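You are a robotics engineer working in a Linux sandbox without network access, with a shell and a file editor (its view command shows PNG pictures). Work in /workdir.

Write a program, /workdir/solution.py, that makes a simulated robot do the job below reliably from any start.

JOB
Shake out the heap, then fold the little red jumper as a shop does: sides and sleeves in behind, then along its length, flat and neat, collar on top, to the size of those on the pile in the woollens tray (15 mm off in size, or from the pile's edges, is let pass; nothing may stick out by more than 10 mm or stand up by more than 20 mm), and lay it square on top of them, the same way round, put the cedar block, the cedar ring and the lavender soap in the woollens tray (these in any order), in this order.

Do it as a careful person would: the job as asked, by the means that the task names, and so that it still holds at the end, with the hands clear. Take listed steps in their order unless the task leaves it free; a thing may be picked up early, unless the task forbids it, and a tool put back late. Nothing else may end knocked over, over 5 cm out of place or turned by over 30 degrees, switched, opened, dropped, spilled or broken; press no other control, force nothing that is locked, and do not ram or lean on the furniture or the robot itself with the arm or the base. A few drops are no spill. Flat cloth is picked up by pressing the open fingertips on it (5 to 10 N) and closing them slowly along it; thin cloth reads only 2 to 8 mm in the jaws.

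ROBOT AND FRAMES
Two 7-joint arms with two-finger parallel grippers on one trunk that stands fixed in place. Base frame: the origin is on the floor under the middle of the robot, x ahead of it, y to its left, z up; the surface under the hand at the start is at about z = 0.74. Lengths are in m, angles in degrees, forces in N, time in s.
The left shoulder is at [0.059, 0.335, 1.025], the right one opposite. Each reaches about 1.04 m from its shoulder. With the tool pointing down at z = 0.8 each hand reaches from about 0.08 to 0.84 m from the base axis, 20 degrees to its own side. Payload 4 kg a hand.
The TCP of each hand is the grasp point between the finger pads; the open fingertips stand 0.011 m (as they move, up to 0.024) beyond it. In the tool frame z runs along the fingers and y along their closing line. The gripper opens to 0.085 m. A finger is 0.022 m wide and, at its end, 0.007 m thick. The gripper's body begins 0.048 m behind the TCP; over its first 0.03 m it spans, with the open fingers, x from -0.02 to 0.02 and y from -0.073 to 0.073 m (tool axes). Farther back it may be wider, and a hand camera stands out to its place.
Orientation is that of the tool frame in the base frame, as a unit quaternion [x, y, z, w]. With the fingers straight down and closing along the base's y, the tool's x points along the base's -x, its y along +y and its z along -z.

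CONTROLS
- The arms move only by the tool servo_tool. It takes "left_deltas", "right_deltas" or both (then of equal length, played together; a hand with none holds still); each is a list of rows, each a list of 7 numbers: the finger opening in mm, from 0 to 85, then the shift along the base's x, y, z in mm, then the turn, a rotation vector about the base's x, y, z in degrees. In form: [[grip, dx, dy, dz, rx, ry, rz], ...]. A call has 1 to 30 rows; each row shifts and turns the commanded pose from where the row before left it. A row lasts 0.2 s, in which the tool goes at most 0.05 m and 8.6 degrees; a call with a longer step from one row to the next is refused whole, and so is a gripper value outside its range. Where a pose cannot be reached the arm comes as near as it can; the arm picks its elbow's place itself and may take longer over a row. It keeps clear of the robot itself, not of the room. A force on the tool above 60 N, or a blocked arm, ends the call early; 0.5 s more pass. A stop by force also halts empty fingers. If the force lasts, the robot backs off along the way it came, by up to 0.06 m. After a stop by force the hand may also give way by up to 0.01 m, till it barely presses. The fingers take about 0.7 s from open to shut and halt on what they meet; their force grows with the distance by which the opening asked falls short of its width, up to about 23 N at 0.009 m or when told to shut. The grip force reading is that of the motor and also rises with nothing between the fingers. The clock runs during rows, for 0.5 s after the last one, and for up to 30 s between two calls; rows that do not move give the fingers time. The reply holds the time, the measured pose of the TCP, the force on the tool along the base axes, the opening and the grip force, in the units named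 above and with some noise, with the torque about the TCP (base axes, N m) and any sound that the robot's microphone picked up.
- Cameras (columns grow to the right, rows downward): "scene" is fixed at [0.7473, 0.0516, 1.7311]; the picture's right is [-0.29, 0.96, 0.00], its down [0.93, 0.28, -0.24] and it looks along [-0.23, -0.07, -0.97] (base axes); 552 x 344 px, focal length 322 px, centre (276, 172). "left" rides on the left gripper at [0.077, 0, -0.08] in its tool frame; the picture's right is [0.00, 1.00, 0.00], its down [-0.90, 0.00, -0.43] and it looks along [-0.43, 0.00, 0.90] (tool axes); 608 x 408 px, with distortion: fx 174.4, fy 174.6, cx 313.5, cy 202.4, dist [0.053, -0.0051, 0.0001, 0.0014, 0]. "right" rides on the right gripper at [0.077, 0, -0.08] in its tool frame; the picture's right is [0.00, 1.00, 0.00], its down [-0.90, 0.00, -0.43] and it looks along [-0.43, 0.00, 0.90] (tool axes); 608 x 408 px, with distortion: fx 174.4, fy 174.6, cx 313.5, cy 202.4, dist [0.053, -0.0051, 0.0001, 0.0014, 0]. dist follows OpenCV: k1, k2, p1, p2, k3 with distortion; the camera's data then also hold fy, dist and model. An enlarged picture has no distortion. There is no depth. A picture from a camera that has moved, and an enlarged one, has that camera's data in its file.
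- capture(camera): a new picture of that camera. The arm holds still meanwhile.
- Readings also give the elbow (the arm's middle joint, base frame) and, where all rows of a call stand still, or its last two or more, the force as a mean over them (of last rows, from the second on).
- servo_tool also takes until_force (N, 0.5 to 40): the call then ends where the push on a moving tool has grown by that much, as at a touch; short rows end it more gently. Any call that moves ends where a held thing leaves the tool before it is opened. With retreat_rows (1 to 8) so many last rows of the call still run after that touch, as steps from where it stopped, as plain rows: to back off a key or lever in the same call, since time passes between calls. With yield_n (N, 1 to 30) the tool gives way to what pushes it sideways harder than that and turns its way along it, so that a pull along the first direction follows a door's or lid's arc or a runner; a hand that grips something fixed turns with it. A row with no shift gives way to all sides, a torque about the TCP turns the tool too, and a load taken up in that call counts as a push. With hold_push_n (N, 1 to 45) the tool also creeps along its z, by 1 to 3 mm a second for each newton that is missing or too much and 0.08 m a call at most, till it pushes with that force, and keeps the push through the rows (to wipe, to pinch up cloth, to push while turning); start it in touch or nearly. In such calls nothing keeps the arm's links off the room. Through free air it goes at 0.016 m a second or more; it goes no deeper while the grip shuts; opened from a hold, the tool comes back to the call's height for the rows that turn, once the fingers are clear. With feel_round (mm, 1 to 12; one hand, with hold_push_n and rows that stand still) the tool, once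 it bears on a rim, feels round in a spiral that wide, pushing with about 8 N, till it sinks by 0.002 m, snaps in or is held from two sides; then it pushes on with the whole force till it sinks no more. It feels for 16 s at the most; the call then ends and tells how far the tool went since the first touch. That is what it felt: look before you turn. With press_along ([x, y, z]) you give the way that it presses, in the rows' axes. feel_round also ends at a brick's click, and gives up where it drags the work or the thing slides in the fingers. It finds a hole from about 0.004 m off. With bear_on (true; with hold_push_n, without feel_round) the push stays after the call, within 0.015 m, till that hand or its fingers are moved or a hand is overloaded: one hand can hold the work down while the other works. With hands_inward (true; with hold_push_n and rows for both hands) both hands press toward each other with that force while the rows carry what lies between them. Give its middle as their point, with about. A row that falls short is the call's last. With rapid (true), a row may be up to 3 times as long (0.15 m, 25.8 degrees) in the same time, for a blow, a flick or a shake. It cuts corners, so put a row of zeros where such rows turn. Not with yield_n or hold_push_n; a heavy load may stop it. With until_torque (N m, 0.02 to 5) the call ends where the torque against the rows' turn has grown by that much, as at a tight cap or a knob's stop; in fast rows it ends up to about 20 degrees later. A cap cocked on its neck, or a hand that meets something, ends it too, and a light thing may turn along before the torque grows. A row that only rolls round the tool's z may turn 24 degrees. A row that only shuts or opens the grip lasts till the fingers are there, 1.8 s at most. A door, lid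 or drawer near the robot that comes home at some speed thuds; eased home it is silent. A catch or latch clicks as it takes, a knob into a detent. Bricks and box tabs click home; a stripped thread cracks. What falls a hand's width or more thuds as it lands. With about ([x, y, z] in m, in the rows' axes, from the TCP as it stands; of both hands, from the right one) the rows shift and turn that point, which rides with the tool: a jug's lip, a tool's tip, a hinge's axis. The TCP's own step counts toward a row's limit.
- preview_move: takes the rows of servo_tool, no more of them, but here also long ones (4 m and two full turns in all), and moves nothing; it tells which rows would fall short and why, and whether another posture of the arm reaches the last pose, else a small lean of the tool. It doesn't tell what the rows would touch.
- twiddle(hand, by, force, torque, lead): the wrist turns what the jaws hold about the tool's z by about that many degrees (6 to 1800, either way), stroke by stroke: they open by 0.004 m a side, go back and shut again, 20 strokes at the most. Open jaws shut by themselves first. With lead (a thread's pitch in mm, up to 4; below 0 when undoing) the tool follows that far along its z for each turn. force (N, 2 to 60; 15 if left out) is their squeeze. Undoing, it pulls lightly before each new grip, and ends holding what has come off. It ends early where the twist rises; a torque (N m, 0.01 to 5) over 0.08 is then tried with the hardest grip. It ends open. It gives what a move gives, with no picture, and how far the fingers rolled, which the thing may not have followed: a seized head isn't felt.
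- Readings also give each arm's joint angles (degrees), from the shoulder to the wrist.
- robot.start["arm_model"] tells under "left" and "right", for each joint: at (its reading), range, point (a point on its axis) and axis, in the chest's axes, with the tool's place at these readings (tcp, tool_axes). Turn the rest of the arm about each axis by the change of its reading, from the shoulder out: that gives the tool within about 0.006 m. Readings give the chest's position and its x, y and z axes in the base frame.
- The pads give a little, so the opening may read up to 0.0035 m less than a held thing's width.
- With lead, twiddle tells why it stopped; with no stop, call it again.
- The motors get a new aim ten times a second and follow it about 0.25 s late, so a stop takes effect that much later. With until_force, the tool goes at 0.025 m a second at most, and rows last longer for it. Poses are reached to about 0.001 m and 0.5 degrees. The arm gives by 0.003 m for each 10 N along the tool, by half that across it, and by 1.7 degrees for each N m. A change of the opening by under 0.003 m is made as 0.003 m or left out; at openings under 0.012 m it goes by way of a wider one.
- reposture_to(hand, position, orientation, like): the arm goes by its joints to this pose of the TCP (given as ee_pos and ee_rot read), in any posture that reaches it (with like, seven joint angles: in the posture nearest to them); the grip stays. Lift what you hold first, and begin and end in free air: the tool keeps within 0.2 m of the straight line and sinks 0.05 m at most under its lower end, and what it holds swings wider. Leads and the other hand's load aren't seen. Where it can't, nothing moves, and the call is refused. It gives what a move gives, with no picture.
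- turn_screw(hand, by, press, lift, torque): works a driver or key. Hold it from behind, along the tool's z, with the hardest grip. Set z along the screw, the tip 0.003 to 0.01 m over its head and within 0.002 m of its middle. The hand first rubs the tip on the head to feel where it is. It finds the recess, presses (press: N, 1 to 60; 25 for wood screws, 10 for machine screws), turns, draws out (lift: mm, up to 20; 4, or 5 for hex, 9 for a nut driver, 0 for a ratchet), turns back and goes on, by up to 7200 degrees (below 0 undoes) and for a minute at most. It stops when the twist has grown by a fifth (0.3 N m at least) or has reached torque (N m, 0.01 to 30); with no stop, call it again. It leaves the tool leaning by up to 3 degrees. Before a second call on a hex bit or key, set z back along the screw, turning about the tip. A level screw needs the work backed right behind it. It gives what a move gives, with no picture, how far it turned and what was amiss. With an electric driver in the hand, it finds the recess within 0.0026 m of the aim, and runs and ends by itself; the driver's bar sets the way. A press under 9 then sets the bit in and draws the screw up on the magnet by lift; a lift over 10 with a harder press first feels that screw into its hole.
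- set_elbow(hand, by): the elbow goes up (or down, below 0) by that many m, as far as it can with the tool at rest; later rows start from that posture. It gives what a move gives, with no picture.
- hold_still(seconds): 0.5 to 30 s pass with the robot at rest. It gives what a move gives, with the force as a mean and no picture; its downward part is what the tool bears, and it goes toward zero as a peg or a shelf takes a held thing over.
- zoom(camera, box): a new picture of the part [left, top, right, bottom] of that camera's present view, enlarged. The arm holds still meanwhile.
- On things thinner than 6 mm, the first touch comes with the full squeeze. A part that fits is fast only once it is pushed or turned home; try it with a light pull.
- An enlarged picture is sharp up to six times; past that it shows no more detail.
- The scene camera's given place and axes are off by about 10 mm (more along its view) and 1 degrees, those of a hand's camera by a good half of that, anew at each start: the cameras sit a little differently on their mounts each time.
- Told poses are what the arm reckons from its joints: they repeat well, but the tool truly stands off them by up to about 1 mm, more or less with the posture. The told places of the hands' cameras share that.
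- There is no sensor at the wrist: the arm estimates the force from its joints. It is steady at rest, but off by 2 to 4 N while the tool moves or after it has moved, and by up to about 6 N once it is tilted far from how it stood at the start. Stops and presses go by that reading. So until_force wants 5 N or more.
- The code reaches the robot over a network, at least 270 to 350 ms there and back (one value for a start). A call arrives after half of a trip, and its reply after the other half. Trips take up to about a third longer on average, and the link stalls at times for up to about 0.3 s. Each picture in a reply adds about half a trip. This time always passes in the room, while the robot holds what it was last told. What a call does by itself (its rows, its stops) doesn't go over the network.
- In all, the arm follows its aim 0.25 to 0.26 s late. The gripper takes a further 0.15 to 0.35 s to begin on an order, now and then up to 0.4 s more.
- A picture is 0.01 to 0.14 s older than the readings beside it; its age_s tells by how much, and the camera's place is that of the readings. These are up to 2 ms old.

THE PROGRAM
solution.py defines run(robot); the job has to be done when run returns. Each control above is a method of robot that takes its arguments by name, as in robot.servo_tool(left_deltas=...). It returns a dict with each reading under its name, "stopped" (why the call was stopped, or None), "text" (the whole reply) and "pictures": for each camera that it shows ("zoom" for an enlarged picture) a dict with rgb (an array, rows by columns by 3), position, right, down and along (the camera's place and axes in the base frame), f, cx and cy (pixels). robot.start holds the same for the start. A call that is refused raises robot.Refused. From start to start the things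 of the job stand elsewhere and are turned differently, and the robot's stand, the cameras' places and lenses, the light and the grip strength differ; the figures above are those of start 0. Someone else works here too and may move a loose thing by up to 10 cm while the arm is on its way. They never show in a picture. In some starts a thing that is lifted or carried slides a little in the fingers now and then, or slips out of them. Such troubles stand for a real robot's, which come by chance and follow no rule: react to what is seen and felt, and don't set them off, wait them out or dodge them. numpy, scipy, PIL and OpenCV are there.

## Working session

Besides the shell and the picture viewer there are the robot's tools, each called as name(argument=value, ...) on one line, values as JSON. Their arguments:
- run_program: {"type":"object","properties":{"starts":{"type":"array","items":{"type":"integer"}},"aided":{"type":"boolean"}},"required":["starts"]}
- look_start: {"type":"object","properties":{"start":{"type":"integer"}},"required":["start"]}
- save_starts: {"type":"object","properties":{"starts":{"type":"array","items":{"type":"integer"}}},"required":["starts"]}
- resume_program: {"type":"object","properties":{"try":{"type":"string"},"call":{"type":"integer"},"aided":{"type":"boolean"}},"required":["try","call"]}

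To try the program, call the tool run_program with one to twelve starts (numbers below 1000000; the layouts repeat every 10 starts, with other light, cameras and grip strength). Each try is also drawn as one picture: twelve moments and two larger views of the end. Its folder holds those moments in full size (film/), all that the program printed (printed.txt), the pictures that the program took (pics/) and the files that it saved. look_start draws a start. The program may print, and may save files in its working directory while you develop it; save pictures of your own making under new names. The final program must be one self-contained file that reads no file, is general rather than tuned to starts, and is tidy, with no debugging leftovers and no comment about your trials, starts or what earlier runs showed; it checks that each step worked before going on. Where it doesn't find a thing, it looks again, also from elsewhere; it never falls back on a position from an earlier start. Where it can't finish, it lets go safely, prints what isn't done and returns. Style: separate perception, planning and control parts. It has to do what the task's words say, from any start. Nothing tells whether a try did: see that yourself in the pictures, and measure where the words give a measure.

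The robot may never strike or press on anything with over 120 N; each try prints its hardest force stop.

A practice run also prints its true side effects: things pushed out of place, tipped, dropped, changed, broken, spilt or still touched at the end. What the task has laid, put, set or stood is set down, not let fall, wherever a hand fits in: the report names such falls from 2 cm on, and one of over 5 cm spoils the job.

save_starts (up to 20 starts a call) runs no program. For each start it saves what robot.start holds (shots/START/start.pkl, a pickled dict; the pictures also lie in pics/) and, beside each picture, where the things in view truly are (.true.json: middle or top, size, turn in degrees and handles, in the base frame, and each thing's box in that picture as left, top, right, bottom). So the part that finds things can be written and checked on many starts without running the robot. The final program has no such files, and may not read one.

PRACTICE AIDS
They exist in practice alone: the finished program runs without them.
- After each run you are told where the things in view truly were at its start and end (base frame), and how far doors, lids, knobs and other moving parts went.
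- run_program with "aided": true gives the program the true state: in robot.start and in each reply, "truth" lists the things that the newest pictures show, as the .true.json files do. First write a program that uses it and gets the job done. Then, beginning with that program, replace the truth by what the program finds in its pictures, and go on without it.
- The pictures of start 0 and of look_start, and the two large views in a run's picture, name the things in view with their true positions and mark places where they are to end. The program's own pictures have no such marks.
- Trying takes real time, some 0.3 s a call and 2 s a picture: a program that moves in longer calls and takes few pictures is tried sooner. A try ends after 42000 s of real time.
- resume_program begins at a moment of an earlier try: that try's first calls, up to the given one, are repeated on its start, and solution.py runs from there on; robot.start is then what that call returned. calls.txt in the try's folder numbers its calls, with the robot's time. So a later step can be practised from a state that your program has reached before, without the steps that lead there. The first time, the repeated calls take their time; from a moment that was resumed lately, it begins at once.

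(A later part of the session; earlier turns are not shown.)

```bash
cd /workdir/dev; cat sim/lab.py sim/robot.py sim/c1.py sim/x4.py sim/x2.py sim/x3.py t8.py
```

```text
"""Ideal hands (no reach limits) in the jumper's own frame."""
from robot import *
import multiprocessing as mp, traceback
S=load(src='src_e6'); globals().update({k:v for k,v in vars(S).items() if k[0]!='_'})
S.within_reach=lambda h,p,r:r; S.yaw=lambda h,a:0
np.set_printoptions(precision=3,suppress=True,linewidth=200)
class Lab:
    def __init__(s,front_up=False,**par):
        s.R=R=Sim(**par); s.c=R.c; s.F=Frame(np.array([.3,-.4]),0); R.c.place(s.F.origin,0,front_up); R.box=(.26,.70,-.62,-.18); R.res=.00175; R.wait(2); s.a=Arms(R); s.cam={}; s.info=[]
    def jump(s,aims):
        for h,a in aims.items(): s.R.H.pose[h]=(a.pos,a.rot); s.R.H.w[h]=s.R.g[h]=a.grip; s.a.aim[h]=a
        s.R.H.prev={}
    def pinch(s,floor=-.003,**hands):
        """hand=(u,v,camera azimuth,opening[,roll])"""
        P={h[0]=='l' and 'left' or 'right':Pinch(s.F.world(a[:2]),tool(a[2])*Rotation.from_euler('x',a[4] if len(a)>4 else 0,degrees=True),a[3],0,floor) for h,a in hands.items()}
        st=pinch_steps(P,0); s.jump(raised(st[0].aims,.03,st[0].aims[list(P)[0]].grip)); 
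        for h,p in P.items(): s.R.H.w[h]=s.R.g[h]=s.a.aim[h].grip=p.opening
        s.a.go(*st[1:-1],longest=30,touching=True); s.cam.update({h[0]=='l' and 'left' or 'right':a[2] for h,a in hands.items()})
    def go(s,speed=.04,**hands):
        """hand=[(u,v,h[,camera[,lean,toward]]),...]"""
        steps=[]
        for k in range(len(next(iter(hands.values())))):
            aims={}
            for h,pts in hands.items():
                h=h[0]=='l' and 'left' or 'right'; p=pts[k]
                if len(p)>3: s.cam[h]=p[3]
                aims.update(single(h,s.F.world(p[:2]),p[2],tool(s.cam[h],*p[4:])))
            steps.append(Step(aims,speed))
        s.a.go(*steps,longest=30)
    def free(s,which='lr',opening=28):
        hs=[h for h in HANDS if h[0] in which and s.a.aim[h].grip==0]; s.a.go(*let_go({h:s.a.aim[h] for h in hs},opening)[:3],longest=30)
        s.jump({h:Aim(np.array([.5,.4*SIDE[h],1.2]),tool(0),40.) for h in hs}); s.R.wait(1)
    def snap(s,t=''): s.R.snap(t)
    def uv(s): return s.F.local(s.c.x)
    def where(s,u,v):
        i=np.argsort(np.hypot(*(s.c.uv-[u,v]).T))[:2]; return s.uv()[i].mean(0)
    def edge(s,side,v,d=.008): q=s.uv(); return (side*q[abs(q[:,1]-v)<d,0]).max()
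    def end(s,way,u,d=.008): q=s.uv(); return way*(way*q[abs(q[:,0]-u)<d,1]).max()
    def packet(s,base=0):
        c=s.c; q=s.uv(); c.top((.0,1.,-.9,.3),.002); z=c.z[cv2.erode((c.ids>=0).astype(np.uint8),np.ones((7,7)))>0]-TABLE-base
        t=f'{1000*np.ptp(q[:,0]):.0f}x{1000*np.ptp(q[:,1]):.0f} h{1000*np.percentile(z,10):.0f}/{1000*np.median(z):.0f}'; s.snap(t); return t
    def length_fold(s,to=.35,cam=90):
        e=[s.edge(1,.02),s.edge(-1,.02)]; uL,uR=e[0]-.022,-e[1]+.022; vL,vR=s.end(-1,uL)+.012,s.end(-1,uR)+.012
        s.pinch(l=(uL,vL,-90,40),r=(uR,vR,90,40)); v0=(vL+vR)/2; to-=.012; m=(v0+to)/2; d=(to-v0)/2
        pts=[(v0+.3*d,.42*d),(v0+.7*d,.78*d),(m+.1*d,.9*d),(m+.55*d,.5*d+.01),(to,.025)]
        s.go(l=[(uL,*p) for p in pts],r=[(uR,*p) for p in pts]); s.free()
    def turn_over(s):
        uL,uR=s.edge(1,.3)-.02,-s.edge(-1,.3)+.02; vL,vR=s.end(1,uL)-.02,s.end(1,uR)-.02
        s.pinch(l=(uL,vL,-90,56),r=(uR,vR,90,56)); v=(vL+vR)/2
        pts=[(v-.04,.07),(v-.12,.15),(v-.14,.2),(.25,.2),(.25,.16),(.18,.09),(.095,.025)]
        s.go(l=[(uL,*p) for p in pts],r=[(uR,*p) for p in pts]); s.free(opening=40)
def _one(job):
    f,kw=job; kw=dict(kw); L=Lab(**kw.pop('par',{})); t=time.time()
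    try: r=f(L,**kw)
    except Exception: r=traceback.format_exc()
    print(f.__name__,job[1],r,f'({time.time()-t:.0f}s)',flush=True); return L.R.film
def runall(jobs,cols=None,out='/tmp/a.png'):
    with mp.Pool(2) as p: films=p.map(_one,jobs,1)
    cols=cols or max(map(len,films)); ims=[]
    for f in films: ims+=f+[np.zeros_like(f[0])]*(-len(f)%cols)
    CL.sheet(ims,cols,out)
def under(s):
    x=s.c.x.copy(); x[:,2]=2*TABLE+.04-x[:,2]; s.R.film.append(s.c.top(s.R.box,s.R.res,'under',x))
def heights(s,base=0):
    s.c.top(s.R.box,s.R.res); z=np.nan_to_num(s.c.z-TABLE-base); s.R.film.append(cv2.applyColorMap(np.clip(z/.05*255,0,255).astype(np.uint8),cv2.COLORMAP_TURBO))
def side(s,axis=0):
    x=s.c.x; c=x.mean(0); b=s.R.box; y=np.c_[b[0]+.03+x[:,2]-TABLE,(b[2]+b[3])/2+x[:,axis]-c[axis],TABLE+.2+x[:,1-axis]-c[1-axis]]; s.R.film.append(s.c.top(b,s.R.res,'side',y))
Lab.under=under; Lab.heights=heights; Lab.side=side
"""A robot with the real one's interface round the offline cloth."""
import sys,glob,pickle,time,numpy as np,cv2
sys.path.insert(0,'/workdir/dev'); sys.path.insert(0,'/workdir/dev/sim')
from scipy.spatial.transform import Rotation as Rot
import cloth as CL
from kin import Kin
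class Sim:
    class Refused(Exception): pass
    def __init__(s,n=0,ik=False,**par):
        s.start=pickle.load(open(f'/workdir/shots/{n}/start.pkl','rb')); s.ik=ik; s.c=CL.Cloth(**par); s.t=0; s.film=[]; s.rec=0; s.box=(.2,.8,-.8,.0); s.res=.002; s.rows=0; s.side=False
        s.K={h:Kin(s.start['arm_model'][h]) for h in('left','right')}; s.q={h:s.K[h].at.copy() for h in s.K}; s.reset()
    def reset(s):
        s.H=CL.Hands(s.c,{h:(np.array(s.start[h+'_ee_pos']),Rot.from_quat(s.start[h+'_ee_rot'])) for h in s.K}); s.g={h:85. for h in s.K}
    def wait(s,n):
        for _ in range(n): s.step({})
    def step(s,goals,dur=.2):
        for h in s.K: goals.setdefault(h,(*s.H.pose[h],s.g[h],s.g[h]==0))
        s.H.row(goals,dur); s.t+=dur; s.rows+=1
        if s.rec and s.rows%s.rec==0 and s.H.calm<=16: s.snap()
    def snap(s,text=''):
        c=s.c; im=c.top(s.box,s.res,text); b=s.box
        for h in s.K:
            p,r=s.H.pose[h]; t=p+r.apply([0,0,.022])
            for g in(1,-1):
                a=t+r.apply([-.011,g*s.H.w[h]/2000,0]); e=t+r.apply([.011,g*s.H.w[h]/2000,0])
                if t[2]<1.0 or s.H.holds(h): cv2.line(im,*[(int((b[3]-q[1])/s.res),int((b[1]-q[0])/s.res)) for q in(a,e)],(255,0,0) if h=='left' else (0,0,0),2)
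        s.film.append(im); return im
    def out(s,**k):
        o={'stopped':None,'text':'','time_s':round(s.t,1),'pictures':{}}
        for h in s.K:
            p,r=s.H.pose[h]; o.update({h+'_ee_pos':np.round(p,4).tolist(),h+'_ee_rot':r.as_quat().tolist(),h+'_width':max(s.H.w[h],4*s.H.holds(h))/1000,h+'_wrist_force':[0,0,0],h+'_joint angles':np.degrees(s.q[h]).round().tolist()})
        o.update(k); return o
    def reposture_to(s,hand,position,orientation,like=None):
        p,r=np.array(position),Rot.from_quat(orientation)
        if s.ik:
            q=L=np.radians(like)
            for _ in range(8): q,e=s.K[hand].ik(p,r,q+0.3*(L-q))
            s.q[hand]=q; assert e<2e-3,e
        s.H.pose[hand]=(p,r); s.H.prev={}; s.wait(5); return s.out()
    def hold_still(s,seconds): s.wait(round(seconds/.2)); return s.out()
    def servo_tool(s,rapid=False,**kw):
        rows={h:kw[h+'_deltas'] for h in s.K if kw.get(h+'_deltas')}; n=len(next(iter(rows.values()))); assert n<=30
        for i in range(n):
            goals={}; dur=.2
            for h,R in rows.items():
                w=R[i]; k=3 if rapid else 1; p,r=s.H.pose[h]
                assert np.linalg.norm(w[1:4])<=50*k and np.linalg.norm(w[4:])<=8.6*k and 0<=w[0]<=85,w
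                p=p+np.array(w[1:4])/1000; r=Rot.from_rotvec(w[4:],degrees=True)*r; s.g[h]=w[0]; goals[h]=(p,r,w[0],min(v[0] for v in R[i:])==0)
                if s.ik:
                    s.q[h],e=s.K[h].ik(p,r,s.q[h])
                    if e>3e-3: print('unreach',h,p.round(3),round(e,3),np.degrees(s.q[h]).round())
            if all(np.abs(R[i][1:]).max()<1e-6 for R in rows.values()): dur=max(dur,max(abs(s.g[h]-s.H.w[h]) for h in rows)/125)
            s.step(goals,dur)
        s.wait(3); return s.out()
    def cam(s,c):
        cam=dict(s.start['pictures'][c])
        if c!='scene':
            p,r=s.H.pose[c]; cam.update(position=p+r.apply([.077,0,-.08]),right=r.apply([0,1,0]),down=r.apply([-.903,0,-.4297]),along=r.apply([-.4297,0,.903]))
        return cam
    def draw(s,cam,shape):
        c=s.c; x=c.x; v=s.View(dict(cam,rgb=None)); px=v.project(x); ids,_=c.raster(np.c_[px,-(x-cam['position'])@cam['along']],shape)
        return dict(cam,rgb=np.where(ids[...,None]<0,[190,185,170],.7*c.colours(x)[ids]*[1,.85,.85]).astype(np.uint8))
    def capture(s,camera):
        s.wait(2); cam=s.cam(camera); return s.out(pictures={camera:s.draw(cam,cam['rgb'].shape[:2])})
    def zoom(s,camera,box):
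        s.wait(2); cam=s.cam(camera); v=s.View(cam); l,t,r,b=box; ray=v.rays([[l,(t+b)/2],[r,(t+b)/2],[(l+r)/2,t],[(l+r)/2,b]])@v.axes; xy=ray[:,:2]/ray[:,2:]; lo,hi=xy.min(0),xy.max(0); f=608/(hi-lo).max()
        cam={k:cam[k] for k in('position','right','down','along')}; cam.update(f=f,cx=-lo[0]*f,cy=-lo[1]*f); return s.out(pictures={'zoom':s.draw(cam,tuple(((hi-lo)*f).astype(int)[::-1]))})
    def state(s): return s.c.x.copy()
def load(*extra,src='src'):
    import types; m=types.ModuleType('sol'); sys.modules['sol']=m
    for f in sorted(glob.glob(f'/workdir/dev/{src}/*.py'))+['/workdir/dev/'+e for e in extra]: exec(compile(open(f).read(),f,'exec'),m.__dict__)
    Sim.View=m.View; return m
from robot import *
S=load('e6.py',src='src_e6'); globals().update({k:v for k,v in vars(S).items() if k[0]!='_'})
par=eval('dict(%s)'%(sys.argv[2] if len(sys.argv)>2 else ''))
R=Sim(**par); R.truth={'little red jumper':{'lies_open':0}}; R.box=(.24,.76,-.72,-.1); t=time.time()
job=Exp(R); job.robot=R; job.scene=View(R.start['pictures']['scene']); job.peek=lambda F:R.snap('peek')
sc=job.see_cloth
def see(*a,**k): c=sc(*a,**k); R.snap(); return c
job.see_cloth=see; S.seam_scores=lambda v,f:[0,1]
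R.c.place([.34,-.42],0); R.wait(2); job.clear('left'); job.clear('right')
try:
    cloth,F=job.lay_face_down((Frame(np.array([.34,-.42]),0),.257),1)
    job.tidy=lambda F,n:(job.see_cloth(),F)
    job.fold(cloth,F,int(sys.argv[1]))
except Exception: import traceback; traceback.print_exc()
print(time.time()-t,R.H.awake); CL.sheet(R.film,5,'/tmp/a.png')
from lab import *
def jap(L,W=.092,Wh=.07,vs=.318,vh=.02,r1=.375,r2=.205,r2h=.14,sp=.04,pull=.005,end=0.,last=.02,op=44):
    L.pinch(l=(W,vs,0,op),r=(Wh,vh,0,op))
    def go(pts,speed): L.go(l=[(u,vs+pull*k,h) for u,h,du,dh,k in pts],r=[(u+du,vh-pull*k,h+dh) for u,h,du,dh,k in pts],speed=speed)
    go([(.07,.12,0,0,1),(0,.32,0,0,1),(-.03,.53,0,0,1)],.07); L.R.wait(4)
    u1=-W+(r1-r2); d=r2h-r2
    go([(u1-(.49-r1),.49,0,d/2,1),(u1,r1,0,d/2,1),(-W,r2,W-Wh,d,1),(W+end,last,Wh-W,0,0)],sp); L.free(); L.snap('jap')
    return [[round(1000*L.edge(sd,v)) for v in(.01,.06,.12,.18,.24,.3)] for sd in(1,-1)]
def ridge(L,v=.19,op=44,inset=.014,pts=[(.37,.2),(.31,.16),(.24,.09),(.18,.025)],sp=.04,pull=0,view=False):
    v+=L.end(-1,0); uL,uR=L.edge(1,v)-inset,-L.edge(-1,v)+inset; L.pinch(l=(uL,v,-90,op),r=(uR,v,90,op)); uL+=pull; uR-=pull
    pts=[(v,.23),(pts[0][0],.23)]+pts
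    L.go(l=[(uL,*p) for p in pts[:2]],r=[(uR,*p) for p in pts[:2]]); L.R.wait(3)
    if view: L.side(0); L.side(1)
    L.go(l=[(uL,*p) for p in pts[2:]],r=[(uR,*p) for p in pts[2:]],speed=sp); L.free(); r=L.packet(); L.under(); L.heights(); return r
def J(L,rk={},**k): e=jap(L,**k); L.under(); L.heights(); return e,ridge(L,**rk)
up=dict(front_up=True)
if __name__=='__main__':
    runall([(J,dict(par=up)),(J,dict(par=up,vh=.05,vs=.31)),(J,dict(par=up,pull=.015)),(J,dict(par=up,Wh=.06,r2h=.125,pull=.01)),
      (J,dict(par=up,rk=dict(pts=[(.42,.19),(.33,.14),(.24,.07),(.18,.025)]))),(J,dict(par=up,rk=dict(pts=[(.45,.17),(.3,.09),(.18,.025)],sp=.07)))])
from lab import *
from x1 import tri
def jap(L,W=.09,Wh=.085,r1=.365,r2=.19,sp=.04,pull=.0,a=.0,end=.0):
    L.pinch(l=(W,.322,0,44),r=(Wh,.014,0,40))
    def go(pts,speed): L.go(l=[(u,.322+pull,h) for u,h in pts],r=[(u,.014-pull,h) for u,h in pts],speed=speed)
    go([(.07,.12),(0,.32),(-.03,.52)],.07); L.R.wait(4)
    u1=-.09+(r1-r2)
    go([(u1-(.48-r1),.48),(u1,r1),(-.09,r2),(.09+end,.02)],sp); L.free(); L.snap('jap')
def ridge(L,v=.18,op=44):
    uL,uR=L.edge(1,v)-.014,-L.edge(-1,v)+.014; L.pinch(l=(uL,v,-90,op),r=(uR,v,90,op))
    pts=[(v,.22),(.33,.22),(.33,.17),(.25,.09),(.165,.02)]
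    L.go(l=[(uL,*p) for p in pts[:2]],r=[(uR,*p) for p in pts[:2]]); L.R.wait(3); L.snap('hang'); L.go(l=[(uL,*p) for p in pts[2:]],r=[(uR,*p) for p in pts[2:]]); L.free(); return L.packet()
def J(L,**k): jap(L,**k); return ridge(L)
def G2(L,ue=.255,ve=.215,W=.097):
    for sd in(1,-1):
        hc=L.where(sd*.1285,.012); L.pinch(l=(sd*ue,ve,sd*30,44),r=(hc[0]-sd*.012,.014,0,36))
        A=tri(ue,W,last=.02); B=tri(sd*hc[0]-.012,.08)
        L.go(l=[(sd*u,ve,h) for u,h in A],r=[(sd*u,.014,h+.004) for u,h in B],speed=.04); L.free(); L.snap()
    L.length_fold(); return L.packet()
if __name__=='__main__':
    up=dict(front_up=True)
    runall([(J,dict(par=up)),(J,dict(par=up,r2=.21,r1=.385,pull=.008)),(G2,{}),(G2,dict(ve=.20,ue=.245))])
from lab import *
from x2 import jap
def ridge(L,v=.18,op=44,inset=.014,start=.33,h0=.17):
    uL,uR=L.edge(1,v)-inset,-L.edge(-1,v)+inset; L.pinch(l=(uL,v,-90,op),r=(uR,v,90,op))
    pts=[(v,.22),(start,.22),(start,h0),(start-.08,.09),(.165,.02)]
    L.go(l=[(uL,*p) for p in pts[:2]],r=[(uR,*p) for p in pts[:2]]); L.R.wait(3); L.side(0); L.side(1); L.go(l=[(uL,*p) for p in pts[2:]],r=[(uR,*p) for p in pts[2:]]); L.free(); r=L.packet(); L.under(); L.heights(); return r
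def J(L,**k): jap(L,**k); L.under(); L.heights(); return ridge(L)
if __name__=='__main__':
    up=dict(front_up=True); 
    runall([(J,dict(par=up)),(J,dict(par=up,r2=.175,r1=.35,W=.088,Wh=.078)),(J,dict(par=dict(up,L=.013,c2=100),r2=.175,r1=.35,W=.088,Wh=.078)),(J,dict(par=dict(up,L=.009,c2=35),r2=.175,r1=.35,W=.088,Wh=.078))])
exec(open('/workdir/dev/t1.py').read())
from lst import *
import os
def collar_outline():
    half=HALF_BODY[4:]; d=np.r_[0,np.cumsum(np.linalg.norm(np.diff(half,axis=0),axis=1))]; t=np.linspace(0.045,d[-1],16)
    p=np.c_[np.interp(t,d,half[:,0]),np.interp(t,d,half[:,1])]; return np.vstack([p,p*[-1,1]])
def fit_collar(cloth,frame):
    m=cloth.mask.astype(np.uint8); sd=(cv2.distanceTransform(m,cv2.DIST_L2,3)-cv2.distanceTransform(1-m,cv2.DIST_L2,3))*cloth.plan.step
    P=collar_outline()-COLLAR_TOP; top=np.median(cloth.ends(frame,0.2,[-.02,0,.02])[1])
    fits=[least_squares(lambda x:cloth.plan.sample(sd,Frame(x[:2],x[2]).world(P))/0.002,[*frame.world([u,top]),frame.angle],loss='soft_l1',x_scale=[.01,.01,5],diff_step=1e-3) for u in(-.05,-.025,0,.025,.05)]
    f=min(fits,key=lambda f:f.cost); F=Frame(f.x[:2],f.x[2]); return Frame(F.world(-COLLAR_TOP),F.angle),f.cost/len(P)
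def seams(view,frame):
    plan = Plan(view, frame, (-0.09, 0.09), (0.24, 0.39), 0.005)
    light = np.log(plan.rgb[..., 0] + 4)
    lines = np.clip(cv2.GaussianBlur(light, (0, 0), 4) - cv2.GaussianBlur(light, (0, 0), 1.3), -0.1, 0.1)
    turns = np.radians(np.linspace(-42, 42, 31))
    def best(dips,radii):
        U,D,Rr=np.meshgrid(np.arange(-0.016,0.017,0.002),dips,radii); U,D,Rr=(a.reshape(-1,1) for a in(U,D,Rr))
        arcs=np.stack([U+0.058*np.sin(turns), 0.352-D+Rr*(1-np.cos(turns))],-1)
        sc=np.percentile(plan.sample(lines,frame.world(arcs)),25,axis=1); i=np.argmax(sc)
        return round(float(sc[i]),3),[round(1000*a[i,0]) for a in(U,D,Rr)]
    return [best(np.arange(0.028,0.066,0.001),[.04,.05,.06,.07]),best(np.arange(0.004,0.02,0.001),[.01,.02])],plan
if __name__=='__main__':
    ims=[]
    for k in range(12):
        f,l=pics(f'011_start{k}')
        for a,b in zip(f,l):
            if re.match(r'hem \(Frame\(origin=array\(\[ 0\.[67]',b[1]):
                c=Cloth(View(load(a))); h=find_hem(c,180)
                if not h: print(k,'none'); continue
                F,flaw=fit_body(c,h[0]); G,cost=fit_collar(c,F); sc,plan=seams(c.view,G); print(k,np.round(1000*F.local(G.world(COLLAR_TOP))),round(wrap(G.angle-F.angle)),round(cost,2),sc)
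                im=np.clip(plan.rgb[::-1,:,::-1]*170/np.percentile(plan.rgb[:80,:,0],70),0,255).astype(np.uint8).copy()
                for p in collar_outline(): cv2.circle(im,(int((p[0]+.09)*1000),int((.39-p[1])*1000)),1,(255,0,0),-1)
                cv2.putText(im,str(k),(3,140),0,.5,(255,255,255)); ims.append(cv2.resize(im,None,fx=1.5,fy=1.5))
    from tops import sheet; sheet(ims,7,'/tmp/b.png')
```

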